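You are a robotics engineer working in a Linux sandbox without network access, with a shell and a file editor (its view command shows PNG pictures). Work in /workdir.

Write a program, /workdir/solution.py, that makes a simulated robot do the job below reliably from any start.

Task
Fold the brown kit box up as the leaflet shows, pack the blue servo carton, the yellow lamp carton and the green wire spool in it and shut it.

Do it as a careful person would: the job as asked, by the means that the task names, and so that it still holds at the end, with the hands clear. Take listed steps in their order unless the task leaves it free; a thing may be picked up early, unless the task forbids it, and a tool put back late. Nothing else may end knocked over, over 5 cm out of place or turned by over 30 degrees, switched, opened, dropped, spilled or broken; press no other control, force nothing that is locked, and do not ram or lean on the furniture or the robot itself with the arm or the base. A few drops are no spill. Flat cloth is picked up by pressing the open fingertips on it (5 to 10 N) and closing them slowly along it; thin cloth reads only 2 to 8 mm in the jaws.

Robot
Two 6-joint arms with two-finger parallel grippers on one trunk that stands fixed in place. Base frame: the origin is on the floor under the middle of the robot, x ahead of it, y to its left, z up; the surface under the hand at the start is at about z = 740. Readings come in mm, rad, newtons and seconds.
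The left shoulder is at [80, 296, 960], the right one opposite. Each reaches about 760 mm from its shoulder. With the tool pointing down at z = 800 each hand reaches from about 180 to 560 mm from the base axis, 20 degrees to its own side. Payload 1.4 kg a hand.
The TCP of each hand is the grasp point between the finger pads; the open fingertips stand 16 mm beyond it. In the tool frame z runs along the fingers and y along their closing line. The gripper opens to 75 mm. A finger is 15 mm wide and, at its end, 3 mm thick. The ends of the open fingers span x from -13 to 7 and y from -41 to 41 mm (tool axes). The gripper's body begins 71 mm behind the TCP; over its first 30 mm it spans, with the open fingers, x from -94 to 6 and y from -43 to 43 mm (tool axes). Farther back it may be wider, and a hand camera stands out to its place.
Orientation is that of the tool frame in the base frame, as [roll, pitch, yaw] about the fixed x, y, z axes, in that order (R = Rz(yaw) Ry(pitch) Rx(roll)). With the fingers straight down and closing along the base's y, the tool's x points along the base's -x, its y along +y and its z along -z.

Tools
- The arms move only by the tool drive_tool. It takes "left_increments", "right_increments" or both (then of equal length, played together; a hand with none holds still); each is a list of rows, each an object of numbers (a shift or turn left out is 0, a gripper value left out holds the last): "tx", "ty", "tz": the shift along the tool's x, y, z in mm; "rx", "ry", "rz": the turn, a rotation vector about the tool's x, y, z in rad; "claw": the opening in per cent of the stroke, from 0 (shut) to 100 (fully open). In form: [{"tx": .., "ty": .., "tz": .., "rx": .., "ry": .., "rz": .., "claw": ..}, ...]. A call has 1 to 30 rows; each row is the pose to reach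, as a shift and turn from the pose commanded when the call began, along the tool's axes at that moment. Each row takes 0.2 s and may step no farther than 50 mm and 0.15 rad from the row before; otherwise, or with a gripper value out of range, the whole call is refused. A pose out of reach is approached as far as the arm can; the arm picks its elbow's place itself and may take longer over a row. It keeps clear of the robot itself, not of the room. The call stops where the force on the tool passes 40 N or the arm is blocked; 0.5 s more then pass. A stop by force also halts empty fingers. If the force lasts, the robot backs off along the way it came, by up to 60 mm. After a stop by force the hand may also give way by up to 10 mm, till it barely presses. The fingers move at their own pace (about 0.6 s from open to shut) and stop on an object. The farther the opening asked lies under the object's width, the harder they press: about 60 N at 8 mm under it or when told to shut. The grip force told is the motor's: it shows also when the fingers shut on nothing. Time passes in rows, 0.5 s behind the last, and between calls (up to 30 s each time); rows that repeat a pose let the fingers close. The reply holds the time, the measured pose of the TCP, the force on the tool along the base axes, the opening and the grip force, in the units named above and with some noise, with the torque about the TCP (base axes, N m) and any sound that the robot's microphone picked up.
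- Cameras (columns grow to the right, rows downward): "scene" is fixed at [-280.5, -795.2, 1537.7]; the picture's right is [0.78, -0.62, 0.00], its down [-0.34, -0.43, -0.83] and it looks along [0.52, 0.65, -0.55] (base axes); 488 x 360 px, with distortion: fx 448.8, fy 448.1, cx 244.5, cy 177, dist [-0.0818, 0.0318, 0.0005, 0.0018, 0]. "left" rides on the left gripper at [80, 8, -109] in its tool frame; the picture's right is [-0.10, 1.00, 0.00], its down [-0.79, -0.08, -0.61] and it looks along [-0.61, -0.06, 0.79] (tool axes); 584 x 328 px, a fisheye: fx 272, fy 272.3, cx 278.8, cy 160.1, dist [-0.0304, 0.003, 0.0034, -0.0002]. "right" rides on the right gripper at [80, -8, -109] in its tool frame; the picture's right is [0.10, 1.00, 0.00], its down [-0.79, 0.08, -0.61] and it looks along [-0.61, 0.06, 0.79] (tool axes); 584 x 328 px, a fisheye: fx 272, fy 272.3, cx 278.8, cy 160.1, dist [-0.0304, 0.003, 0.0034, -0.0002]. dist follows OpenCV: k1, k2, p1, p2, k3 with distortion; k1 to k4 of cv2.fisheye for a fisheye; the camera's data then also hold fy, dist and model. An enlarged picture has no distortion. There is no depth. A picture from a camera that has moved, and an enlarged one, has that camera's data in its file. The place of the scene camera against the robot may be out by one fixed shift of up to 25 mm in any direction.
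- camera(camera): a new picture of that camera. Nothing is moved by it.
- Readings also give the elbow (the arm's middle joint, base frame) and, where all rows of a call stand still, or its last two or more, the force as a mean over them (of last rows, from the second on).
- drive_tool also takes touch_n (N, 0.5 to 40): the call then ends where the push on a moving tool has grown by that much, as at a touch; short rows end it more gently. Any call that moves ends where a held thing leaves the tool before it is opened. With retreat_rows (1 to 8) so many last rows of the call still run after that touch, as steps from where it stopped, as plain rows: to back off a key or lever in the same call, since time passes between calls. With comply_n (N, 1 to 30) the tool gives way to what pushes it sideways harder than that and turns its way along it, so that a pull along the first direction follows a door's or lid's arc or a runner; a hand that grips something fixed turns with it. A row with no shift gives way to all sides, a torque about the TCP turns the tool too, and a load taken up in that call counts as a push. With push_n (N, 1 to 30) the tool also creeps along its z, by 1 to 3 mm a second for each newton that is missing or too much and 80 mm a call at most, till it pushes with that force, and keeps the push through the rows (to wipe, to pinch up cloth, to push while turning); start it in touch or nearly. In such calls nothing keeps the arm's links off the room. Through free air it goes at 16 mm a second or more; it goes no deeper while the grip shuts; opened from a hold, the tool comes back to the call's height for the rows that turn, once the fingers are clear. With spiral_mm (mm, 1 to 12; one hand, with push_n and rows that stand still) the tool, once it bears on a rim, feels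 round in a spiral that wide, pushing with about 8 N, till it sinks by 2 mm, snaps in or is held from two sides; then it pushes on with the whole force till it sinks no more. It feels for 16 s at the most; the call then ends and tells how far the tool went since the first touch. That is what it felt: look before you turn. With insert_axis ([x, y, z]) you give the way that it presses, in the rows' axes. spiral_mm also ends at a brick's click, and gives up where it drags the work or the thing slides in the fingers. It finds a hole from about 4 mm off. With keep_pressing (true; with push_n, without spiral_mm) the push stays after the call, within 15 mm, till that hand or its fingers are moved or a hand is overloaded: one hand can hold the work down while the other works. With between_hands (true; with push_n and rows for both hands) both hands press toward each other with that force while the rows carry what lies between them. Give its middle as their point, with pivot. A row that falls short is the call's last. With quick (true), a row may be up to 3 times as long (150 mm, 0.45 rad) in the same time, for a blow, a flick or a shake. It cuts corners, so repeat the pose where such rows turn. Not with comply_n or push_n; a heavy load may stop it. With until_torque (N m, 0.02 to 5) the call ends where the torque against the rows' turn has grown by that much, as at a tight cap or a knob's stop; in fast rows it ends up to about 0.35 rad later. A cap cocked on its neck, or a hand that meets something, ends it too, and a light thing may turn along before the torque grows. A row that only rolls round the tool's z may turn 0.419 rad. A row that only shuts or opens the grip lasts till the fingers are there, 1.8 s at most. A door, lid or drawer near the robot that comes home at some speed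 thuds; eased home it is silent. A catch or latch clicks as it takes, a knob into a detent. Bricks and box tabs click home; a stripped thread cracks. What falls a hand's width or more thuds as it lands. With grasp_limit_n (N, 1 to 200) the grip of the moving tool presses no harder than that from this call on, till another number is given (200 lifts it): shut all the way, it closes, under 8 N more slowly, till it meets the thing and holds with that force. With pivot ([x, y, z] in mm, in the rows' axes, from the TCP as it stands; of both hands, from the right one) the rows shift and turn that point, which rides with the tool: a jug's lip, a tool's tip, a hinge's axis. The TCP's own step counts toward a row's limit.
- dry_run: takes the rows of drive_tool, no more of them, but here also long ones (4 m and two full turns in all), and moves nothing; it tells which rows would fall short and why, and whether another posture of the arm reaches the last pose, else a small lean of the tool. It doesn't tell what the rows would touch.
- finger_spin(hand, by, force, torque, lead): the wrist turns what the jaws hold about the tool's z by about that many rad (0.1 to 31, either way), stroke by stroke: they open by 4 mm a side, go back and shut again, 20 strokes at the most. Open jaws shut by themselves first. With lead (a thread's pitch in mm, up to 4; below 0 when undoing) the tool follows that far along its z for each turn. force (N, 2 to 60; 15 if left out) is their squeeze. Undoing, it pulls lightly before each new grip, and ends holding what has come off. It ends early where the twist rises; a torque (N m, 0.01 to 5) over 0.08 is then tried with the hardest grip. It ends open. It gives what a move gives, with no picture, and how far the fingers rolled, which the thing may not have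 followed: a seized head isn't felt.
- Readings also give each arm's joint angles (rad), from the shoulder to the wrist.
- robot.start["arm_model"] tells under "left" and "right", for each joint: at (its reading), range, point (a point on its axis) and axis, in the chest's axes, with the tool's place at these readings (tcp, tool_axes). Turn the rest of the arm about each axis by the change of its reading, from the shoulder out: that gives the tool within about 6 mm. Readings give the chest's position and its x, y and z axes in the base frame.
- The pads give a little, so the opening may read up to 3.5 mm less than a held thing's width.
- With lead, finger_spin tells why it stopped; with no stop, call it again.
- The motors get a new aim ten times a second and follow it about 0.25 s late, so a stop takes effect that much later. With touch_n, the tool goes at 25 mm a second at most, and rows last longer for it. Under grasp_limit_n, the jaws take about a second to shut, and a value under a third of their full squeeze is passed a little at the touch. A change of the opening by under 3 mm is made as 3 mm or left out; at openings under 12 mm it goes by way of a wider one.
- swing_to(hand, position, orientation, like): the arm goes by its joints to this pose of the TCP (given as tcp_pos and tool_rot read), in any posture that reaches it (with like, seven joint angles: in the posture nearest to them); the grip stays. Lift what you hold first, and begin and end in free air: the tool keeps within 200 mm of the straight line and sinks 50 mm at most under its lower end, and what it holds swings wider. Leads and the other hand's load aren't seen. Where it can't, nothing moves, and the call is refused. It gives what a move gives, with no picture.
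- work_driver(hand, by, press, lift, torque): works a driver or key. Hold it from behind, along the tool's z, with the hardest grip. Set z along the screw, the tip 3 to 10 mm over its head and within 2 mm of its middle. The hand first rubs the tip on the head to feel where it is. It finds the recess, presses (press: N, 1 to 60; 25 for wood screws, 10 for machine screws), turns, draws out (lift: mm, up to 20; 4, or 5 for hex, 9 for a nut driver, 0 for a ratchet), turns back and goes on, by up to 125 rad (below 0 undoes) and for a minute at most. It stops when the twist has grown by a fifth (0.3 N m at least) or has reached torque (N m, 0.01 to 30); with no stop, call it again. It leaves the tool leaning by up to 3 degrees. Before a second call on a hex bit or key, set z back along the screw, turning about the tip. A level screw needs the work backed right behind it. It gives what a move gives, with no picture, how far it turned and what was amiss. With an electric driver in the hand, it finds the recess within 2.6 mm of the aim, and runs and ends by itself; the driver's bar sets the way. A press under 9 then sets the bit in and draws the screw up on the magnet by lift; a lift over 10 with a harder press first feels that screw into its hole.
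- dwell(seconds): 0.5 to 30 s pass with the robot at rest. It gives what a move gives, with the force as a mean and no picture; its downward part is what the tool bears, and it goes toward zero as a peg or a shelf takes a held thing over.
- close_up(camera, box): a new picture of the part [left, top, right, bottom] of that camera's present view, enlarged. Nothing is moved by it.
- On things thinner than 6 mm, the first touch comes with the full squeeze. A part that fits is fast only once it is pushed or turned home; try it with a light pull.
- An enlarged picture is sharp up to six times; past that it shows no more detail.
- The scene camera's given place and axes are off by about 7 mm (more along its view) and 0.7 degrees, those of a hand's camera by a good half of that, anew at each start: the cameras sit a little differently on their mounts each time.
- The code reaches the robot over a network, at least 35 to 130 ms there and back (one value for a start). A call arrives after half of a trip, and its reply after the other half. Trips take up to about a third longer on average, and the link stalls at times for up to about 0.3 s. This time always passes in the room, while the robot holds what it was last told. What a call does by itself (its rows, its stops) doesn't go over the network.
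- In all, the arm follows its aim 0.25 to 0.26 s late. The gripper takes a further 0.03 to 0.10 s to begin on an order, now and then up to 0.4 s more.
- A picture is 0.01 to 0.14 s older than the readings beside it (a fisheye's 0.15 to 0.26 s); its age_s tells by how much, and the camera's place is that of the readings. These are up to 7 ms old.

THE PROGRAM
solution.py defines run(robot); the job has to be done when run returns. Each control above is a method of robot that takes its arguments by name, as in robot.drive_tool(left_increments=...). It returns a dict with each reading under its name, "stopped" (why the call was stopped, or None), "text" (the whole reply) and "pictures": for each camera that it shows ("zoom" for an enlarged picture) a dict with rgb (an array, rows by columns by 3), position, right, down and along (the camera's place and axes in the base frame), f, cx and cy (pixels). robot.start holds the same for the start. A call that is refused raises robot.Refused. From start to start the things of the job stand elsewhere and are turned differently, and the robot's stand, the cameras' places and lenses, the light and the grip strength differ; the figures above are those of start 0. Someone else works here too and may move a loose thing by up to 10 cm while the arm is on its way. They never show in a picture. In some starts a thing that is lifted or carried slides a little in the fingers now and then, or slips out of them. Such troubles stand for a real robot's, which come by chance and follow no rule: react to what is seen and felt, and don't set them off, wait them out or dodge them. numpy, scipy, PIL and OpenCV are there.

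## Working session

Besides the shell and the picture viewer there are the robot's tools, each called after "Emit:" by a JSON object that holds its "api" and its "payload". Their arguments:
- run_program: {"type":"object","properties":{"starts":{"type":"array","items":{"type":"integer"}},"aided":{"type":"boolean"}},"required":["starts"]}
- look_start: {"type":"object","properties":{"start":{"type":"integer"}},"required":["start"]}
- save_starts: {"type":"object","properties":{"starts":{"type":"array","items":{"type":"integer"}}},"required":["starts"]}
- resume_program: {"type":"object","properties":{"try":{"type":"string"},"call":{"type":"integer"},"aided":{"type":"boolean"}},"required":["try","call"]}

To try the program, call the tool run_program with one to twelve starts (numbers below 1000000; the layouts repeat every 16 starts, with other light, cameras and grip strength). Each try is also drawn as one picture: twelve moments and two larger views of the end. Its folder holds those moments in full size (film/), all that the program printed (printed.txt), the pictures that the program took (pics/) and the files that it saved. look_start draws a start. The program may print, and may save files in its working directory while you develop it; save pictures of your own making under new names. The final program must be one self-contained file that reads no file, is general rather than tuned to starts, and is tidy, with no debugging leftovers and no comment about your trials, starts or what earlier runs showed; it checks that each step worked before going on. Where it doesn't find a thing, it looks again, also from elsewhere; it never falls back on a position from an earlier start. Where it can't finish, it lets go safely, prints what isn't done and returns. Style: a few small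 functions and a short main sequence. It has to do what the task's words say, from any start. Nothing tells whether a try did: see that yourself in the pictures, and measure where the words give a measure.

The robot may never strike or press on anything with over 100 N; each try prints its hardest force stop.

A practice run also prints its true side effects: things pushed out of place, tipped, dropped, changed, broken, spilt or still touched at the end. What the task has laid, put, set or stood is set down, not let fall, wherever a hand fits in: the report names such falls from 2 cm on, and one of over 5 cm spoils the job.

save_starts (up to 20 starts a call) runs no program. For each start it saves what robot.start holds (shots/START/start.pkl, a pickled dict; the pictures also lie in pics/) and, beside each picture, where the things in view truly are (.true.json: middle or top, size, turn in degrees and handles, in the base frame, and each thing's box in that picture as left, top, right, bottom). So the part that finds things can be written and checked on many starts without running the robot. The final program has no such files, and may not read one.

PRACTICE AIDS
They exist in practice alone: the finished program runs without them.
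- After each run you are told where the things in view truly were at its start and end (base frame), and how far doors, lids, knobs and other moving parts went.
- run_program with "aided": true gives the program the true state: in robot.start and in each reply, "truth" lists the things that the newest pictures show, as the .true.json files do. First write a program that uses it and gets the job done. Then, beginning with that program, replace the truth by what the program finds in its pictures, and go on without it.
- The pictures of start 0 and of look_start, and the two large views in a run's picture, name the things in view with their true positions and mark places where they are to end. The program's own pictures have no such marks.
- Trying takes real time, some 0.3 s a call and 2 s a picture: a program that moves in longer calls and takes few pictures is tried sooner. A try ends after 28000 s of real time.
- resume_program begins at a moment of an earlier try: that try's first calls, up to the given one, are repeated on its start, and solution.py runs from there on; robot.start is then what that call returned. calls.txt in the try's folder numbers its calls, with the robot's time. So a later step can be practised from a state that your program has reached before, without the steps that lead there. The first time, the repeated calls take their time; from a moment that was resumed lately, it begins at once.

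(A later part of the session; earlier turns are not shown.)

View /workdir/v/a.png

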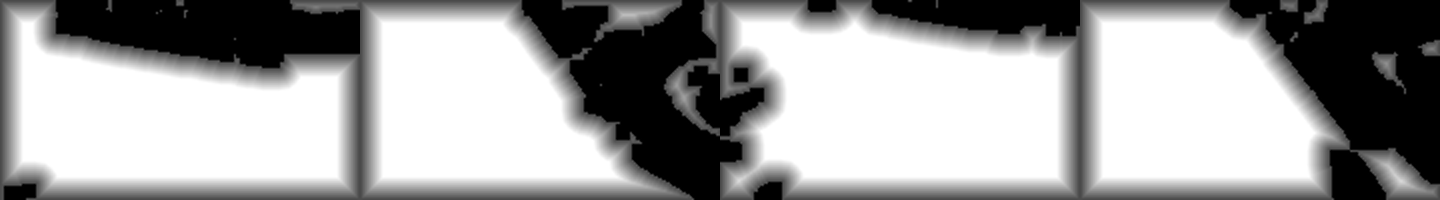

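```bash
cd /workdir/dev; wc -l p*.py x_common.py; cat mk.sh; cat p1_geom.py p2_cam.py p3_box.py
```

```text
  189 p1_geom.py
  107 p2_cam.py
   72 p3_box.py
   30 p3_tmp.py
  237 p4_hand.py
  269 p5_see.py
  189 p5_survey.py
  295 p6_fold.py
  133 p7_lid.py
   70 x_common.py
 1591 total
#!/bin/sh
cd /workdir/dev; cat p1_geom.py p2_cam.py p3_box.py p4_hand.py $(ls p5_*.py 2>/dev/null) p6_fold.py $(ls p7_*.py 2>/dev/null) > lib2.py; cat lib2.py x_common.py $1 > ../solution.py; python3 -m py_compile ../solution.py
from copy import copy
from typing import Callable, NamedTuple

import cv2
import numpy as np
from numpy.linalg import inv, norm
from scipy.ndimage import map_coordinates
from scipy.spatial.transform import Rotation

TABLE_Z = 740.0
X, Y, Z = np.eye(3)


# ---------------------------------------------------------------- rigid frames

def frame(position=(0, 0, 0), rotation=np.eye(3)):
    """One pose, or an array of poses."""
    T = np.zeros(np.broadcast_shapes(np.shape(position)[:-1], np.shape(rotation)[:-2]) + (4, 4))
    T[..., :3, :3], T[..., :3, 3], T[..., 3, 3] = rotation, position, 1
    return T


def rot(axis, degrees):
    angle = np.radians(degrees)[..., None, None]
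    K = np.cross(np.eye(3), unit(axis)[..., None, :])
    return np.eye(3) + np.sin(angle) * K + (1 - np.cos(angle)) * K @ K


def unit(v):
    return np.asarray(v, float) / (norm(v, axis=-1, keepdims=True) + 1e-12)


def dot(a, b):
    return (a * b).sum(-1)


def exp6(v):
    return frame(v[:3], Rotation.from_rotvec(v[3:6]).as_matrix())


def log6(T):
    return np.r_[T[:3, 3], Rotation.from_matrix(T[:3, :3]).as_rotvec()]


def apply(T, points):
    """One point or an array of them, carried by one pose or by each of many."""
    shift = T[..., :3, 3] if T.ndim == 2 or np.ndim(points) == 1 else T[..., None, :3, 3]
    return np.asarray(points, float) @ np.swapaxes(T[..., :3, :3], -1, -2) + shift


def grid(*values):
    """All combinations, as one array for each list of values."""
    return [a.ravel() for a in np.meshgrid(*values, indexing="ij")]


def level(x, y, yaw, z=0.0):
    """Poses that are shifted and turned about the vertical."""
    return frame(np.stack(np.broadcast_arrays(x, y, z), -1), rot(Z, yaw))


def yaw_of(T):
    return np.degrees(np.arctan2(T[..., 1, 0], T[..., 0, 0]))


class Block(NamedTuple):
    """A cuboid: its frame, and two opposite corners in it."""
    pose: np.ndarray
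    low: tuple
    high: tuple


def distances(blocks, points):
    """From points (..., 3) to each of the blocks."""
    poses, low, high = map(np.array, zip(*blocks))
    T = inv(poses)
    local = (points @ T[:, :3, :3].reshape(-1, 3).T).reshape(*points.shape[:-1], len(T), 3) + T[:, :3, 3]
    outside = local - np.clip(local, low, high)
    return np.sqrt(np.einsum("...k,...k", outside, outside))


# ---------------------------------------------------------------- kinematics

class Chain:
    """Forward and inverse kinematics of one arm, from the robot's own arm model."""

    JOINTS = [0, 1, 3, 4, 5, 6]
    FINGER_BALLS, UPPER_BALLS = 8, 3
    MASSES = (0.0, 1.5, 1.0, 0.5, 0.4, 0.7)

    def __init__(self, start, side):
        model = start["arm_model"][side]
        chest = frame(start["chest position"], np.transpose(start["chest axes"]))
        self.at = np.array(model["at"])[self.JOINTS]
        self.low, self.high = np.array(model["range"])[self.JOINTS].T
        self.points = apply(chest, model["point"])[self.JOINTS]
        self.axes = unit(model["axis"])[self.JOINTS] @ chest[:3, :3].T
        self.tool = chest @ frame(model["tcp"], Rotation.from_matrix(np.transpose(model["tool_axes"])).as_matrix())
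        self.sign, self.offsets, self.stand = np.sign(self.axes[0, 2]), np.zeros(6), np.eye(4)
        tool, p, _ = self.joints(np.array([0, 0, 0, 0, np.pi / 2, 0]))
        self.base = p[0, :2]
        self.shoulder = np.array([p[1, 0] - p[0, 0], p[1, 2]])
        self.upper, self.lower, self.link = norm(p[2] - p[1]), norm(p[3] - p[2]), p[4, 2] - p[3, 2]
        self.bend = np.arctan2(p[3, 0] - p[2, 0], p[3, 2] - p[2, 2])
        self.wrist = apply(inv(tool), p[3] + self.link * Z)

    def correct(self, offsets, shift, lean):
        """Give the joints offsets and the stand a lean, such that the tool lies by this shift from where it read at the start."""
        self.offsets, self.stand = offsets, np.eye(4)
        self.stand = frame(self.tool[:3, 3] + shift, rot(Y, lean)) @ frame(-self.pose(self.at)[:3, 3])

    def joints(self, q):
        """Tool pose, and a point on each joint's axis with the axis' direction, for joint angles (..., 6)."""
        turns = rot(self.axes, np.degrees(q + self.offsets - self.at))
        T = frame(self.points - (turns @ self.points[..., None])[..., 0], turns)
        for k in range(6):
            T[..., k, :, :] = (T[..., k - 1, :, :] if k else self.stand) @ T[..., k, :, :]
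        points, axes = ((T[..., :3, :3] @ v[..., None])[..., 0] for v in (self.points, self.axes))
        return T[..., 5, :, :] @ self.tool, points + T[..., :3, 3], axes

    def pose(self, q):
        return self.joints(q)[0]

    def sweep(self, start, end):
        """Tool poses from one set of joint angles to another, a row apart."""
        rate = [self.jacobian(start + k * (end - start)) @ (end - start) for k in (0, 0.5, 1)]
        count = int(max(max(norm(v[:3]) / 40, norm(v[3:]) / 0.118) for v in rate)) + 1
        return self.pose(np.linspace(start, end, count + 1)[1:])

    def jacobian(self, q):
        T, points, axes = self.joints(q)
        return np.c_[np.cross(axes, T[:3, 3] - points), axes].T

    def gravity(self, q):
        """Rough torque of the links' weight on each joint, in N m."""
        T, points, axes = self.joints(q)
        ends = np.vstack([points[1:], apply(T, (-44, 0, -60))])
        moments = np.cross((points + ends)[None] / 2 - points[:, None], -Z) * np.array(self.MASSES)[:, None]
        return 0.0098 * np.triu(np.einsum("jmk,jk->jm", moments, axes)).sum(1)

    def solve(self, T):
        """Joint angles for tool poses (..., 4, 4) and the room left to the nearest limit, in rad."""
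        T = inv(self.stand) @ T
        w = apply(T, self.wrist)
        heading = np.arctan2(w[..., 1] - self.base[1], w[..., 0] - self.base[0])
        c, s = np.cos(heading), np.sin(heading)
        x, z = (np.stack([c * T[..., 0, k] + s * T[..., 1, k], c * T[..., 1, k] - s * T[..., 0, k], T[..., 2, k]], -1)
                for k in (0, 2))
        pitch = np.arctan2(z[..., 0], z[..., 2]) % (2 * np.pi)
        x0 = np.stack([np.cos(pitch), 0 * pitch, -np.sin(pitch)], -1)
        roll = np.arctan2((x * np.cross(z, x0)).sum(-1), (x * x0).sum(-1))
        r = norm(w[..., :2] - self.base, axis=-1) - self.shoulder[0] - self.link * np.sin(pitch)
        h = w[..., 2] - self.shoulder[1] - self.link * np.cos(pitch)
        cosine = (r * r + h * h - self.upper ** 2 - self.lower ** 2) / (2 * self.upper * self.lower)
        knee = np.arccos(np.clip(cosine, -1, 1))
        lift = np.arctan2(r, h) - np.arctan2(self.lower * np.sin(knee), self.upper + self.lower * np.cos(knee))
        elbow = knee - self.bend
        q = np.stack([self.sign * heading, lift, elbow, pitch - lift - elbow,
                      np.pi / 2 - self.sign * np.arcsin(np.clip(z[..., 1], -1, 1)), self.sign * roll], -1) - self.offsets
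        room = np.minimum(q - self.low, self.high - q).min(-1)
        return q, np.minimum(room, np.where(cosine < 1, (knee - 0.25) / 2, 0.875 - cosine))

    def balls(self, T, opening):
        """Balls (x, y, z, radius) that cover the hand, the wrist and the forearm at tool poses (..., 4, 4)."""
        half = opening / 2
        finger = np.array([(-1, half + 1.5, 11, 6), (-6, half + 3, -3, 11), (-8, half + 6, -25, 15), (-28, half + 7, -33, 13)])
        body = [*[(x, y, -57, 17) for x in (-9, -33, -57, -80) for y in (-half - 14, half + 14)],
                *[(x, y, -78, 20) for x in (-12, -44, -79) for y in (-30, 30)], (-80, 0, -102, 18),
                *[(-44, 0, z, 32) for z in (-105, -140, -175)],
                *[(x, 0, -124, 13) for x in (5, 30, 55)], (90, -8 * self.sign, -122, 36)]
        hand = np.vstack([finger, finger * (1, -1, 1, 1), body])
        q = self.solve(T)[0] + self.offsets
        heading, lift, pitch = self.sign * q[..., :1], q[..., 1:2], q[..., 1:4].sum(-1, keepdims=True)
        out = np.cos(heading) * X + np.sin(heading) * Y
        link, across = np.sin(pitch) * out + np.cos(pitch) * Z, np.sin(pitch) * Z - np.cos(pitch) * out
        wrist = apply(inv(self.stand), apply(T, self.wrist))
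        knuckle = wrist - self.link * link
        shoulder = np.r_[self.base, self.shoulder[1]] + self.shoulder[0] * out
        elbow = shoulder + self.upper * (np.sin(lift) * out + np.cos(lift) * Z)
        arm = [wrist + 70 * across, knuckle + 25 * link + 55 * across, *np.linspace(knuckle, elbow, 6), *np.linspace(elbow, shoulder, 6)[1:4]]
        centres = np.concatenate([apply(T, hand[:, :3]), apply(self.stand, np.stack(arm, -2))], -2)
        radii = np.r_[hand[:, 3], 42, 35, [47] * 9]
        return np.concatenate([centres, np.broadcast_to(radii[:, None], centres.shape[:-1] + (1,))], -1)


def gap(a, b):
    """Least distance between two sets of balls."""
    p, q = a[..., :3], np.swapaxes(b[..., :3], -1, -2)
    squares = (p * p).sum(-1, keepdims=True) + (q * q).sum(-2, keepdims=True) - 2 * p @ q
    return (np.sqrt(abs(squares)) - a[..., :, None, 3] - b[..., None, :, 3]).min((-1, -2))


# ---------------------------------------------------------------- pictures

def camera_pose(picture):
    axes = np.transpose([picture["right"], picture["down"], picture["along"]])
    return frame(picture["position"], Rotation.from_matrix(axes).as_matrix())


def project(picture, points):
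    """Pixels of points given in the camera's frame."""
    x, y, z = np.moveaxis(points, -1, 0)
    model, k = picture.get("model"), picture.get("dist")
    if model == "fisheye":
        r = np.hypot(x, y) + 1e-9
        t = np.arctan2(r, z)
        scale = np.where(t < 1.5, t * np.polyval([*k[::-1], 1], t * t), 50.0) / r
        a, b = x * scale, y * scale
    else:
        a, b = x / np.maximum(z, 1e-3), y / np.maximum(z, 1e-3)
        if model == "radial":
            r2 = np.minimum(a * a + b * b, 1.0)
            g = 1 + r2 * (k[0] + r2 * (k[1] + r2 * k[4]))
            a, b = (a * g + 2 * k[2] * a * b + k[3] * (r2 + 2 * a * a),
                    b * g + k[2] * (r2 + 2 * b * b) + 2 * k[3] * a * b)
    return np.stack([picture["f"] * a + picture["cx"], picture.get("fy", picture["f"]) * b + picture["cy"]], -1)


def sample(image, pixels):
    return map_coordinates(image, [pixels[..., 1], pixels[..., 0]], order=1, mode="nearest")


def inside_picture(picture, pixels, margin=2):
    height, width = picture["rgb"].shape[:2]
    return ((pixels >= margin) & (pixels <= (width - 1 - margin, height - 1 - margin))).all(-1)


def edge_normals(picture, points, along, outward):
    """Pixels of edge points (camera's frame) and the edges' outward normals in the picture."""
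    pixels = project(picture, points)
    tangent = unit(project(picture, points + 0.3 * along) - pixels)
    normal = tangent[:, ::-1] * (-1, 1)
    side = ((project(picture, points + 0.3 * outward) - pixels) * normal).sum(1)
    return pixels, normal * np.where(side < 0, -1, 1)[:, None]


def steepest_fall(image, pixels, normal, reach):
    """Where the image falls most steeply along each normal, and by how much."""
    steps = np.arange(-reach - 1.5, reach + 1.51, 0.5)
    line = pixels[:, None] + steps[:, None] * normal[:, None]
    across = normal[:, None, ::-1] * (-1, 1)
    profile = sum(sample(image, line + k * across) for k in (-1, 0, 1)) / 3
    fall = profile[:, :-4] - profile[:, 4:]
    best = np.argmax(fall[:, 1:-1], 1) + 1
    a, b, c = (fall[np.arange(len(best)), best + k] for k in (-1, 0, 1))
    shift = steps[best + 2] + 0.5 * np.clip(0.5 * (a - c) / np.minimum(a - 2 * b + c, -1e-6), -1, 1)
    return pixels + shift[:, None] * normal, b


def robust_fit(residual, x, spread, scale, rounds=4, noise=None):
    """Gauss-Newton with outliers weighed down; x is counted in units of its spread, with a prior at zero."""
    for _ in range(rounds):
        r = residual(x * spread)
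        J = np.transpose([(residual((x + 0.01 * e) * spread) - r) / 0.01 for e in np.eye(len(x))])
        w = 1 / ((noise or scale) * (1 + (r / scale) ** 2)) ** 2
        H = J.T @ (w[:, None] * J) + np.eye(len(x))
        x = x - np.linalg.solve(H, J.T @ (w * r) + x)
    return x, H


# ---------------------------------------------------------------- the fingers in their own camera

TIP_Z, FINGER_EDGE_X = 16.0, 6.2
FINGER_SLOPE = ((-35, -25, -15, -5, 5, 14), (-45.0, -37.85, -31.35, -24.95, -18.2, -9.8))
FINGER_THICKNESS = ((-45, -32, -20, -9, -2, 5, 14), (20.3, 14.9, 9.8, 6.0, 4.9, 3.65, 2.05))


def finger_outline(opening):
    """Points of both fingers' silhouettes in the tool frame, with the directions along and out of them."""
    half, rows = opening / 2 + 0.95, []
    for z in np.arange(13, -35, -1.5):
        x, next_x = np.interp([z, z - 1], *FINGER_SLOPE)
        rows.append([(x, half, z), (next_x - x, 0, -1), -Y])
    for z in np.arange(13, -45, -1.5):
        y, next_y = np.interp([z, z - 1], *FINGER_THICKNESS)
        rows.append([(FINGER_EDGE_X, half + y, z), (0, next_y - y, -1), Y])
    rows += [[(FINGER_EDGE_X - 0.4, half + y, TIP_Z - 0.4), Y, X + Z] for y in (1.0, 1.2, 1.4, 1.6)]
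    return np.swapaxes(np.vstack([rows, np.array(rows) * (1, -1, 1)]), 0, 1)


def fit_mount(picture, mount, opening):
    """The hand camera's pose in the tool frame, from the fingers' outline; and the share of it that fits."""
    points, along, outward = finger_outline(opening)
    dark = -picture["rgb"].mean(-1)
    zoom = picture["f"] / 272
    spread, x = np.array([4, 4, 4, 0.006, 0.006, 0.006]), np.zeros(6)
    for reach in zoom * np.array([20, 13, 8, 5, 3, 2, 1.5]):
        T = inv(mount @ exp6(x * spread))
        pixels, normal = edge_normals(picture, apply(T, points), along @ T[:3, :3].T, outward @ T[:3, :3].T)
        edges, fall = steepest_fall(dark, pixels, normal, reach)
        seen = (fall > 8) & inside_picture(picture, edges)

        def residual(v):
            return ((project(picture, apply(inv(mount @ exp6(v)), points)) - edges) * normal).sum(1)[seen]

        x, _ = robust_fit(residual, x, spread, max(0.4 * zoom, reach / 5))
    return mount @ exp6(x * spread), np.sum(abs(residual(x * spread)) < 0.6 * zoom) / len(points)


# ---------------------------------------------------------------- the box

CARD = 3.0


def strip(*half):
    """A panel that is symmetric about the blank's long axis, from its right half."""
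    return [*half, *[(-x, y) for x, y in half[::-1]]]


# Name: parent, a point on the crease, the way from the crease into the flat panel, outline. The box frame lies
# under the middle of the base, with x toward the right side and y toward the lid.
PANELS = {
    "base": (None, (0, 0), (1, 0), strip((91.5, -81.5), (91.5, 81.5))),
    "front wall": ("base", (0, -81.5), (0, -1), strip((92.2, -129.5), (92.2, -81.5))),
    "wall top": ("front wall", (0, -129.5), (0, -1), strip((88.6, -136.4), (89, -129.5))),
    "inner wall": ("wall top", (0, -136.4), (0, -1),
                   strip((33, -182.1), (35, -185.2), (65, -185.2), (67, -182.1), (85.9, -182.1), (88.6, -136.4))),
    "back wall": ("base", (0, 81.5), (0, 1), strip((91.4, 81.5), (91.4, 130))),
    "lid": ("back wall", (0, 130), (0, 1), strip((87.4, 130), (87.4, 282.8))),
    "lid flap": ("lid", (0, 282.8), (0, 1), strip((82, 282.8), (70.4, 322.7))),
}
for word, s in (("right", 1), ("left", -1)):
    for name, parent, crease, way, outline in (
            ("side", "base", (91.5, 0), (1, 0), [(91.5, -78.4), (139.5, -78.4), (139.5, 78.4), (91.5, 78.4)]),
            ("front ear", word + " side", (116, -78.4), (0, -1),
             [(95.1, -137.8), (127.6, -137.8), (137.6, -117.7), (137.6, -78.4), (95.1, -78.4)]),
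            ("back ear", word + " side", (116, 78.4), (0, 1),
             [(94.8, 78.4), (137.5, 78.4), (137.5, 114.1), (127.4, 134.2), (94.8, 134.2)]),
            ("lid wing", "lid", (87.4, 220), (1, 0), [(87.4, 136.1), (95.3, 138.5), (103.7, 144.2), (112.4, 154.4), (120.4, 167.4),
                                                      (126.8, 180.8), (126.8, 260.8), (87.4, 276.2)])):
        PANELS[f"{word} {name}"] = (parent, (s * crease[0], crease[1]), (s * way[0], way[1]), [(s * x, y) for x, y in outline[::s]])


def crease_frame(name):
    """A panel's frame in the flat blank: x from its crease into it, y along the crease, z out of its inner face."""
    _, point, way, _ = PANELS[name]
    return frame((*point, CARD / 2), np.c_[(*way, 0), np.cross(Z, (*way, 0)), Z])


CREASES = list(PANELS)[1:]
JOINTS = {name: (inv(crease_frame(parent)) if parent else np.eye(4)) @ crease_frame(name) for name, (parent, *_) in PANELS.items()}
OUTLINES = {name: apply(inv(crease_frame(name)), [(x, y, CARD / 2) for x, y in PANELS[name][3]]) for name in PANELS}
BOUNDS = {name: (points.min(0) - CARD / 2 * Z, points.max(0) + CARD / 2 * Z) for name, points in OUTLINES.items()}


class Box:
    """Where the box stands and how far each crease is folded, in degrees."""

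    def __init__(self, pose, angles=None):
        self.pose, self.angles = pose, {**dict.fromkeys(PANELS, 0.0), **(angles or {})}

    def folded(self, angles):
        return Box(self.pose, {**self.angles, **angles})

    def at(self, pose):
        return Box(pose, self.angles)

    def changed(self, change):
        """The box shifted along its x and y, turned, and with each crease folded further."""
        return Box(self.pose @ level(*change[:3]),
                   {name: self.angles[name] + more for name, more in zip(CREASES, change[3:])})

    def frame(self, name, angle=None):
        """A panel's frame in the base frame; with an angle, as if its own crease were folded that far."""
        parent = PANELS[name][0]
        return (self.frame(parent) if parent else self.pose) @ JOINTS[name] @ frame(rotation=rot(-Y, self.angles[name] if angle is None else angle))

    def blocks(self):
        return {name: Block(self.frame(name), *BOUNDS[name]) for name in PANELS}
```

```bash
cd /workdir/dev; cat p4_hand.py
```

```text
# ---------------------------------------------------------------- the hands

FURNITURE = {"table": Block(np.eye(4), (-2000, -2000, 0), (2000, 2000, TABLE_Z)),
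             "shelf": Block(np.eye(4), (-200, -445, 805), (162, 445, 885)),
             "left post": Block(np.eye(4), (10, 250, 885), (115, 350, 1000)),
             "right post": Block(np.eye(4), (10, -350, 885), (115, -250, 1000))}


class Trouble(Exception):
    """A step did not work and the job cannot go on."""


class OutOfReach(Trouble):
    """No hand can do a move where the box stands."""


class Stage(NamedTuple):
    """A moment in a hand's work: the box's state, the tool's pose or a choice of poses, its opening and its push."""
    box: Box
    pose: np.ndarray
    width: float = 0
    force: np.ndarray = np.zeros(3)


class Work(NamedTuple):
    """A choice of paths for a hand: their stages for a given box, what the fingers may touch, and each path's cost."""
    stages_for: Callable
    touched: list
    cost: np.ndarray

    def path(self, box, n):
        return [stage._replace(pose=stage.pose[n]) for stage in self.stages_for(box)]


def linger(rows, count):
    return rows + rows[-1:] * count


class Hand:
    """One arm. Poses are true poses in the base frame; the readings' errors are calibrated out."""

    STIFFNESS = np.array([80.0, 80.0, 80.0, 10.0, 10.0, 10.0])
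    FLEX = np.array([0, 0.0005, 0.002, 0.008, 0.008, 0])
    FRICTION = np.array([0.003, 0.006, 0.004, 0.003, 0.003, 0.004])
    MOST_YIELD = 0.29

    def __init__(self, rig, side):
        start = rig.robot.start
        self.rig, self.side, self.nominal, self.chain = rig, side, Chain(start, side), Chain(start, side)
        self.lead, self.load = np.zeros((2, 6))
        self.command = self.reading()
        self.goal, self.width, self.unsure = self.pose(), self.opening(), True
        self.mount = inv(self.reading()) @ camera_pose(start["pictures"][side])
        self.lens = start["pictures"][side]
        self.grey = table_grey(self.lens["rgb"])
        self.home = self.pointing((250, -400 * self.chain.sign, 1000), 0, 0)

    @property
    def other(self):
        return self.rig.hands[self.side == "left"]

    def pointing(self, position, tilt, roll):
        """The pose in which the fingers point down and, by the tilt, away from the arm's base."""
        away = np.asarray(position)[..., :2] - self.chain.base
        heading = np.degrees(np.arctan2(away[..., 1], away[..., 0]))
        return frame(position, rot(Z, heading) @ rot(Y, 180 - tilt) @ rot(Z, roll))

    def reading(self):
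        rotation = Rotation.from_euler("xyz", self.rig.reply[self.side + "_tool_rot"])
        return frame(self.rig.reply[self.side + "_tcp_pos"], rotation.as_matrix())

    def opening(self):
        return self.rig.reply[self.side + "_gripper_width"]

    def balls(self, pose=None):
        return self.chain.balls(self.goal if pose is None else pose, self.width)

    def torque(self):
        """What the joints press with, from how far they trail their command."""
        lag = self.nominal.solve(self.command)[0] - self.nominal.solve(self.reading())[0]
        return self.STIFFNESS * (lag - np.clip(lag, -0.008, 0.008))

    def pose(self, reading=None):
        """The true pose now, or for an earlier reading in free air."""
        reading, torque = (self.reading(), self.torque()) if reading is None else (reading, 0)
        q = self.nominal.solve(reading)[0]
        return self.chain.pose(q + self.FLEX * (self.chain.gravity(q) - torque)) @ inv(self.nominal.pose(q)) @ reading

    def command_for(self, pose):
        q = self.chain.solve(pose)[0]
        aim = q - self.FLEX * (self.chain.gravity(q) - self.load) + self.lead + self.load / self.STIFFNESS
        return self.nominal.pose(aim) @ inv(self.chain.pose(q)) @ pose

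    def plan(self, pose, width=None, force=(0, 0, 0), point=(0, 0, TIP_Z), step=20.0):
        """Commands and openings that lead to a pose in which the tool's point presses with a force.

        Each joint is led by what its friction holds it back, and by what it yields under the force."""
        width = self.width if width is None else width
        q, end = self.chain.solve(self.goal)[0], self.chain.solve(pose)[0]
        J = self.chain.jacobian(end)
        load = J.T @ np.r_[force, np.cross(pose[:3, :3] @ point, force)] / 1000
        load /= max(1, norm(J[3:] @ (load / self.STIFFNESS)) / self.MOST_YIELD)
        d, give = log6(inv(self.goal) @ pose), J @ ((load - self.load) / self.STIFFNESS)
        count = int(max((norm(d[:3]) + norm(give[:3])) / step, (norm(d[3:]) + norm(give[3:])) / min(0.125, step * 0.008),
                        abs(width - self.width) / 40)) + 1
        start, rows = (self.goal, self.load, self.width), []
        for k in np.arange(1, count + 1) / count:
            self.goal = start[0] @ exp6(d * k)
            self.load, self.width = start[1] + k * (load - start[1]), start[2] + k * (width - start[2])
            last, q = q, self.chain.solve(self.goal)[0]
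            self.lead = np.clip(self.lead + 2 * (q - last), -self.FRICTION, self.FRICTION)
            rows.append((self.command_for(self.goal), self.width))
        return rows

    def increments(self, rows):
        steps = [[*log6(inv(self.command) @ command), np.clip(width / 0.75, 0, 100)] for command, width in rows]
        self.command = rows[-1][0]
        return {self.side + "_increments": [dict(zip(("tx", "ty", "tz", "rx", "ry", "rz", "claw"), map(float, s))) for s in steps]}

    def drive(self, rows, grip=200, others=()):
        """Play the rows, along with those of the other hand; False where the robot stopped them."""
        count = max(len(rows), len(others))
        jobs = [(hand, own + own[-1:] * (count - len(own))) for hand, own in ((self, rows), (self.other, others)) if own]
        for k in range(0, count, 30):
            call = {key: value for hand, own in jobs for key, value in hand.increments(own[k:k + 30]).items()}
            self.rig.reply = self.rig.robot.drive_tool(**call, grasp_limit_n=grip)
            cut = [hand for hand, _ in jobs if self.rig.reply["stopped"] or f"{hand.side} hand out of reach" in self.rig.reply["text"]]
            for hand in cut:
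                hand.command, hand.load, hand.unsure = hand.reading(), np.zeros(6), True
                hand.goal = hand.pose()
            if cut:
                return False
        return True

    def shortfall(self, point):
        """The force that would take the tool's point the rest of the way to its goal."""
        J = self.chain.jacobian(self.chain.solve(self.goal)[0])
        J = J[:3] + np.cross(J[3:].T, self.goal[:3, :3] @ point).T
        return np.linalg.solve(J / self.STIFFNESS @ J.T / 1000, apply(self.goal, point) - apply(self.pose(), point))

    def move(self, *poses, grip=200, **how):
        return self.drive([row for pose in poses for row in self.plan(pose, **how)], grip)

    def swing(self, pose):
        """Go through free air by the joints; this also makes the commanded pose known."""
        self.goal, self.unsure, (self.lead, self.load) = pose, False, np.zeros((2, 6))
        self.command = self.command_for(pose)
        self.rig.reply = self.rig.robot.swing_to(hand=self.side, position=self.command[:3, 3].tolist(),
                                                 orientation=Rotation.from_matrix(self.command[:3, :3]).as_euler("xyz").tolist())

    def clearance(self, poses, width, box, touched=()):
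        """Least distance to the box and the other things; the fingers may touch the named ones."""
        balls, blocks = self.chain.balls(poses, width)[..., :-Chain.UPPER_BALLS, :], {**box.blocks(), **self.rig.things}
        near = distances(blocks.values(), balls[..., :3])
        near[..., :Chain.FINGER_BALLS, [name in touched for name in blocks]] = np.inf
        return (near.min(-1) - balls[..., 3]).min(-1)

    def shortlist(self, stages, touched, cost):
        """The paths through the stages that this arm can follow, best first, and their ease: 1 is easy, 0 is at a limit."""
        q, room = self.chain.solve(np.stack([stage.pose for stage in stages], 1))
        ease = np.minimum(np.minimum(room / 0.3, (2.55 - q[..., 2]) / 0.4).min(-1), 1)
        ease[abs(np.diff(q, axis=1)).max((1, 2)) > 2] = 0
        order = np.argsort(cost - ease + self.rig.random.uniform(0, 0.1, len(ease)))
        order, found = order[ease[order] > 0], np.zeros(0, int)
        while len(order) and len(found) < 150:
            some, order = order[:200], order[200:]
            for box, poses, width, _ in stages:
                ease[some] = np.minimum(ease[some], self.clearance(poses[some], width, box, touched) / 6)
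                some = some[ease[some] > 0]
            found = np.r_[found, some]
        found = found[np.argsort((cost - ease)[found])]
        return found, ease[found]

    def route(self, pose, width):
        """Poses along a way by the joints that keeps clear of everything; two bends in it are tried here and there."""
        start, end = self.chain.solve(self.goal)[0], self.chain.solve(pose)[0]
        avoid, random = self.other.balls(), self.rig.random
        bends, best = np.linspace(start, end, 5)[[1, 3]], (np.inf, None)
        for trial in range(300):
            tried = bends + (trial > 0) * random.normal(0, random.choice((0.05, 0.15, 0.35)), (2, 6)) * random.permutation((trial % 2, 1))[:, None]
            stops = [start, *np.clip(tried, self.chain.low + 0.08, self.chain.high - 0.08), end]
            T = np.concatenate([[self.goal], *map(self.chain.sweep, stops, stops[1:])])
            free = np.minimum(self.clearance(T, width, self.rig.box), gap(self.chain.balls(T, width), avoid) - 20)
            steps = np.arange(len(T))
            lack = np.minimum(25, np.minimum(free[0] + 2 * steps, free[-1] + 2 * steps[::-1]) - 4) - free
            if lack.clip(0).sum() + len(T) / 2 < best[0]:
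                bends, best = tried, (lack.clip(0).sum() + len(T) / 2, lack.max(), [*T[1:-1], pose])
            if best[1] <= 0:
                break
        if best[1] > 15:
            raise Trouble(f"no free way for the {self.side} hand")
        return best[2]

    def travel(self, pose, width=None):
        for step in (44, 20, 10):
            width = self.width if width is None else width
            if self.move(*self.route(pose, width), width=width, step=step):
                return self.swing(pose) if self.unsure else None
        raise Trouble(f"the {self.side} arm is blocked")

    def approach(self, pose, width):
        """Go to where a piece of work begins, with the other hand out of the way, and look at the box."""
        self.other.park()
        self.travel(pose, width)
        observe(self)

    def park(self):
        if norm(log6(inv(self.goal) @ self.home)) > 1:
            self.travel(self.home)

    def sight(self, pose):
        return Sight(self.lens, pose @ self.mount, np.vstack([self.balls(pose), self.other.balls()]))

    def view(self):
        self.rig.reply = self.rig.robot.dwell(seconds=0.5)
        picture, pose = self.rig.robot.camera(camera=self.side)["pictures"][self.side], self.pose()
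        return View(picture, pose @ self.mount, np.vstack([self.balls(pose), self.other.balls()]), self.grey)


class Rig:
    """The robot, its last readings, and what is known of the box, the table and the things on it."""

    def __init__(self, robot):
        self.robot, self.reply, self.random = robot, robot.start, np.random.default_rng(0)
        self.box, self.doubt = Box(np.eye(4)), dict.fromkeys(CREASES, 0.0)
        self.things, self.table = dict(FURNITURE), None
        self.hands = [Hand(self, "left"), Hand(self, "right")]

    def choose(self, stages, touched, cost):
        """The hand and the number of the path that suit best."""
        options = [(ease - cost[n], hand, n) for hand in self.hands
                   for n, ease in zip(*hand.shortlist(stages, touched, cost))]
        if not options:
            raise OutOfReach("the work is out of reach")
        return max(options, key=lambda option: option[0])[1:]
```

```bash
cd /workdir/dev; cat p5_see.py
```

```text
# ---------------------------------------------------------------- views

def table_grey(rgb):
    """The colour cast of a camera, from the bright and dull parts of its picture."""
    pixels = rgb.reshape(-1, 3) + 1.0
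    light = pixels.mean(1)
    grey = np.median(pixels[(light > np.median(light)) & (pixels[:, 0] < 1.35 * pixels[:, 2]) & (pixels.max(1) < 248)], 0)
    return grey / grey.mean()


SHELF_BALLS = np.c_[(*grid((120, 70, 10), np.arange(-405, 406, 27), 845, 50),)]


class Sight:
    """A camera at a pose, and the part of its picture that the shelf and the balls of the arms leave clear."""

    def __init__(self, picture, camera, arms):
        self.picture, self.camera = picture, camera
        self.clear = np.pad(np.ones(np.subtract(picture["rgb"].shape[:2], 8), np.uint8), 4)
        balls = np.vstack([arms, SHELF_BALLS])
        centres = apply(inv(camera), balls[:, :3])
        far = norm(centres, axis=1)
        circles = np.c_[project(picture, centres), 1.1 * picture["f"] * np.arcsin(np.minimum(balls[:, 3] / far, 1))]
        for x, y, radius in circles[(far > balls[:, 3] + 25) & (centres[:, 2] > 0.15 * far)].round().astype(int).tolist():
            cv2.circle(self.clear, (x, y), radius, 0, -1)

    def pixels(self, points):
        return project(self.picture, apply(inv(self.camera), points))

    def read(self, image, points):
        """The image's values at points in the room; zero where these do not show."""
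        local = apply(inv(self.camera), points)
        x, y = np.moveaxis(np.clip(project(self.picture, local) + 0.5, 0, np.subtract(image.shape[::-1], 1)).astype(int), -1, 0)
        return image[y, x] * self.clear[y, x] * (local[..., 2] > 0.5 * norm(local, axis=-1))

    def shows(self, points):
        return self.read(self.clear, points) > 0


class View(Sight):
    """A picture, sorted by colours."""

    def __init__(self, picture, camera, arms, grey):
        super().__init__(picture, camera, arms)
        red, green, blue = cv2.split(cv2.GaussianBlur((picture["rgb"] / grey).astype(np.float32), (0, 0), 0.7) + 3)
        self.light, self.warmth = (red + green + blue) / 3, red - blue
        warm, lush, lit = np.log(red / blue), np.log(green / red), self.light > 22
        self.colours = {"brown": lit & (warm > 0.17) & (lush < -0.24 * warm) & (lush > -0.55 * warm),
                        "yellow": lit & (warm > 0.3) & (lush > 0.02 - 0.24 * warm) & (lush < 0),
                        "blue": lit & (warm < -0.17) & (blue > 1.05 * green),
                        "green": lit & (lush > 0.24) & (green > 1.08 * blue),
                        "white": (self.light > 0.5 * np.percentile(self.light, 88)) & (abs(warm) < 0.17) & (lush < 0.045)}
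        self.card = cv2.GaussianBlur(self.colours["brown"] - 1.0 * self.colours["white"], (0, 0), 1.5)


def search(rig, score, around, spread, count):
    """The pose on the table that scores best, by trials spread about a pose and then ever closer round the best ones."""
    x = rig.random.uniform(-1, 1, (count, 3)) * spread
    for share in 1.5 / count ** (1 / 3) * 0.55 ** np.arange(7):
        best = x[np.argsort(-score(around @ level(*x.T)))[:30]]
        x = np.vstack([best, *(best + rig.random.normal(0, share, (15, *best.shape)) * spread)])
    return around @ level(*best[0])


def locate(rig, views, points, weights, around, spread):
    """Where a thing stands whose points of weight 1 are brown and those of weight -1 white; None if it does not show."""
    def score(poses):
        return sum(view.read(view.card, apply(poses, points)) for view in views) @ weights

    pose = search(rig, score, around, spread, int(np.clip(np.prod(spread) / 2000, 1000, 1.2e6 / len(points))))
    seen = sum(view.shows(apply(pose, points)) for view in views) @ abs(weights)
    return pose if seen > 0.2 * abs(weights).sum() and score(pose) > 0.45 * seen else None


# ---------------------------------------------------------------- seeing the box

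def edge_samples():
    """Points along all the panels' outlines: the panel's number, the point and the outline's direction in its frame."""
    rows = [(k, a + t * (b - a), unit(b - a)) for k, outline in enumerate(OUTLINES.values())
            for a, b in zip(outline, np.roll(outline, -1, 0)) for t in np.arange(3, norm(b - a) - 1, 6) / norm(b - a)]
    return map(np.array, zip(*rows))


def hangs_on(panel, crease):
    return panel is not None and (panel == crease or hangs_on(PANELS[panel][0], crease))


EDGE_PANEL, EDGE_POINT, EDGE_WAY = edge_samples()
HANGS_ON = np.array([[hangs_on(panel, crease) for crease in CREASES] for panel in PANELS])
STENCILS = np.array([cv2.fillPoly(np.zeros((220, 280), np.uint8), [(outline[:, :2] + 110).round().astype(int)], 1)
                     for outline in OUTLINES.values()])
POSE_DOUBT, CAMERA_DOUBT = (3.0, 3.0, 1.0), (1.0, 1.0, 1.0, 0.3, 0.3, 0.3)


def surface(box, step):
    """Points spread over all the box's panels, in its own frame."""
    points = []
    for name, stencil in zip(PANELS, STENCILS):
        y, x = step * np.array(np.nonzero(stencil[5::step, 5::step])) - 105
        points.append(apply(inv(box.pose) @ box.frame(name), np.c_[x, y, 0 * x]))
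    return np.vstack(points)


def locate_box(rig, views, box, spread):
    points = surface(box, 21)
    return locate(rig, views, points, np.ones(len(points)), box.pose, spread)


def first_hit(frames, eye, points):
    """The panel that each ray from the eye through the points meets first, or -1, and how far behind its point."""
    local = inv(frames)
    origin, rays = apply(local, eye)[:, None], unit(points - eye) @ np.swapaxes(local[:, :3, :3], 1, 2)
    far = -origin[..., 2] / (rays[..., 2] + 1e-9)
    x, y = np.moveaxis(np.clip(origin[..., :2] + far[..., None] * rays[..., :2] + 110.5, 0, (279, 219)).astype(int), -1, 0)
    far = np.where((far > 0) & (STENCILS[np.arange(len(frames))[:, None], y, x] > 0), far, np.inf)
    return np.where(far.min(0) < np.inf, far.argmin(0), -1), far.min(0) - norm(points - eye, axis=-1)


def visible_edges(sight, box):
    """The box's edges that show: points, directions across them, a pixel's size there, whether card lies behind,
    and how far they shift with the box's pose, its creases and the camera's pose."""
    frames, eye = np.array([box.frame(name) for name in PANELS]), sight.camera[:3, 3]
    own = frames[EDGE_PANEL]
    points, along = ((own[:, :3, :3] @ v[..., None])[..., 0] for v in (EDGE_POINT, EDGE_WAY))
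    normal, ray = own[:, :3, 2], points + own[:, :3, 3] - eye
    outward = np.cross(along, normal)
    points = eye + ray - CARD / 2 * normal * np.sign(dot(normal, ray) * dot(outward, ray))[:, None]
    across, size = unit(np.cross(along, ray)), norm(ray, axis=1) / sight.picture["f"]
    across *= np.sign(dot(across, outward))[:, None]
    inner, _ = first_hit(frames, eye, points - across * (2.5 * size + CARD / 2 * abs(dot(across, normal)))[:, None])
    outer, behind = first_hit(frames, eye, points + across * (2.5 * size + 1)[:, None])
    contrast = (outer < 0) | (abs(dot(normal, frames[outer, :3, 2])) < 0.85) & (behind > -10)
    seen = (inner == EDGE_PANEL) & contrast & sight.shows(points) & (abs(dot(along, unit(ray))) < 0.93)
    points, across = points[seen], across[seen]

    def turning(pivots, axes):
        return np.radians(np.einsum("npk,pk->np", np.cross(points[:, None] - pivots, across[:, None]), axes))

    shift = np.c_[across @ box.pose[:3, :2], turning(box.pose[None, :3, 3], Z[None]),
                  turning(frames[1:, :3, 3], -frames[1:, :3, 1]) * HANGS_ON[EDGE_PANEL[seen]],
                  -across @ sight.camera[:3, :3], -turning(eye[None], sight.camera[:3, :3].T)]
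    return points, across, size[seen], outer[seen] >= 0, shift


def edge_noise(size, on_card):
    return 0.4 + size * (0.4 + 0.5 * on_card)


def edge_offsets(view, points, across, size, on_card, spread):
    """How far across from each point the picture shows an edge, or nan; the spread tells how far off it may be."""
    steps = np.arange(-30, 30.1, 0.5) * size[:, None]
    pixels = view.pixels(points[:, None] + steps[..., None] * across[:, None])
    light, warmth = sample(view.light, pixels), sample(view.warmth, pixels)
    fall = np.where(on_card[:, None], abs(light[:, :-4] - light[:, 4:]), warmth[:, :-4] - warmth[:, 4:])
    a, b, c, steps = fall[:, :-2], fall[:, 1:-1], fall[:, 2:], steps[:, 3:-3]
    strength = b / (np.minimum(light[:, :-6], light[:, 6:]) + 10)
    merit = (b >= a) * (b > c) * (strength > 0.06) * np.sqrt(strength.clip(0, 0.3)) * np.exp(-0.5 * (steps / spread[:, None]) ** 2)
    best = np.arange(len(points)), merit.argmax(1)
    offsets = steps[best] + size / 4 * ((a - c) / np.minimum(a - 2 * b + c, -1e-6))[best]
    return np.where(merit[best] > 0.01, offsets, np.nan)


class Fit(NamedTuple):
    """A box fitted to a picture, with the camera's pose, the covariance that is left, and how many edge points match and miss."""
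    box: Box
    camera: np.ndarray
    covariance: np.ndarray
    matches: int
    misses: int

    @property
    def merit(self):
        return self.matches - 0.6 * self.misses

    @property
    def good(self):
        return self.matches > max(40, 1.2 * self.misses)


def fit_box(view, box, doubt, start=0):
    """Fit the box's pose, its creases and the camera's pose to the edges in a view. The doubt tells how far off
    each of them may be, in mm and degrees, and the start where to begin."""
    view, camera, x = copy(view), view.camera, start + 0 * doubt
    for share in (0.7, 0.45, 0.25, 0.12, 0.06, 0.03, 0):
        view.camera, fitted = camera @ exp6(np.r_[x[-6:-3], np.radians(x[-3:])]), box.changed(x[:-6])
        points, across, size, on_card, shift = visible_edges(view, fitted)
        noise, vague = edge_noise(size, on_card), share * norm(shift * doubt, axis=1)
        offsets = edge_offsets(view, points, across, size, on_card, np.hypot(vague, 2 * noise))
        wanted, step = np.nan_to_num(offsets), 0 * x
        for scale in (1, 0.5, 0.3, 0.3):
            weights = np.isfinite(offsets) / (np.hypot(noise, scale * vague) ** 2 + (wanted - shift @ step) ** 2) / 3
            information = shift.T @ (weights[:, None] * shift) + np.diag(doubt ** -2.0)
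            step = np.linalg.solve(information, shift.T @ (weights * wanted) - x / doubt ** 2)
        x = x + step
    matches = np.sum(abs(offsets - shift @ step) < 1.2 * noise)
    return Fit(box.changed(x[:-6]), camera @ exp6(np.r_[x[-6:-3], np.radians(x[-3:])]), inv(information), matches, len(points) - matches)


def doubts(rig, pose=POSE_DOUBT):
    return np.r_[pose, [max(rig.doubt[name], 1.0) for name in CREASES], CAMERA_DOUBT]


def best_fit(view, box, doubt):
    """Fit the box, with fresh starts on either side for each crease that may be far off."""
    best = fit_box(view, box, doubt)
    for k in np.flatnonzero(doubt[3:-6] > 7):
        for off in (-1.8, -0.9, 0.9, 1.8):
            start = np.r_[0, 0, 0, [best.box.angles[name] - box.angles[name] for name in CREASES], [0] * 6]
            start[3 + k] = off * doubt[3 + k]
            best = max(best, fit_box(view, box, doubt, start), key=lambda fit: fit.merit - 3 * (fit is not best))
    return best


def observe(hand):
    """Look from where the hand is and correct what is known of the box; True if the view showed it well."""
    rig, view = hand.rig, hand.view()
    fit = best_fit(view, rig.box, doubts(rig))
    pose = locate_box(rig, [view], rig.box, (120, 120, 40)) if fit.misses > 0.5 * fit.matches else None
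    if pose is not None:
        moved = best_fit(view, rig.box.at(pose), doubts(rig, (8, 8, 3)))
        fit = moved if moved.good and moved.merit > fit.merit + 25 else fit
    log_view(hand, view, fit)
    if fit.good:
        rig.box, rig.doubt = fit.box, dict(zip(CREASES, np.sqrt(np.diag(fit.covariance)[3:])))
    return fit.good


def information(sight, box):
    """How much a view would tell of the box's pose, its creases and the camera's pose."""
    _, _, size, on_card, shift = visible_edges(sight, box)
    shift = shift / (edge_noise(size, on_card) * (2 + on_card))[:, None]
    return shift.T @ shift


def viewpoints(hand, targets, near, far, margin):
    """Free poses from which the hand's camera looks at one of the targets, and their joint angles."""
    random, count = hand.rig.random, 1200
    targets = random.choice(targets, count)
    turns = rot(random.normal(size=(count, 3)), random.uniform(0, 35, count)) @ hand.pointing(targets, *random.uniform((-15, -120), (55, 120), (count, 2)).T)[:, :3, :3]
    poses = frame(targets, turns) @ frame(-apply(hand.mount, np.outer(random.uniform(near, far, count), (0, -0.28, 0.96))))
    q, room = hand.chain.solve(poses)
    poses = poses[(room > 0.15) & (q[:, 2] < 2.4)]
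    poses = poses[np.minimum(hand.clearance(poses, hand.width, hand.rig.box), gap(hand.chain.balls(poses, hand.width), hand.other.balls()) - 25) > margin]
    return poses, hand.chain.solve(poses)[0]


def inspect(hand, *names):
    """Look at the box from the best places until its pose and the named creases are known well."""
    rig, chosen = hand.rig, [0, 1, 2, *(3 + CREASES.index(name) for name in names)]

    def doubt_left(pose):
        left = np.diag(inv(information(hand.sight(pose), rig.box) + np.diag(doubts(rig) ** -2.0)))
        return left[chosen].sum() ** 0.5

    for attempt in range(6):
        if attempt:
            hand = hand.other if attempt % 2 == 0 else hand
            hand.other.park()
        targets = [apply(rig.box.frame(name), np.mean(BOUNDS[name], 0)) for name in ("base", *names)]
        poses, q = viewpoints(hand, targets, 190, 340, 25)
        way = abs(q - hand.chain.solve(hand.goal)[0]).max(-1)
        options = [(doubt_left(poses[n]) + 0.4 * way[n], n) for n in np.flatnonzero(way > 0.3 * (attempt > 0))[:50]]
        if options:
            hand.travel(poses[min(options)[1]])
            if observe(hand) and all(rig.doubt[name] < 2.2 + 0.4 * attempt for name in names):
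                return
    raise Trouble("the box cannot be made out")
```

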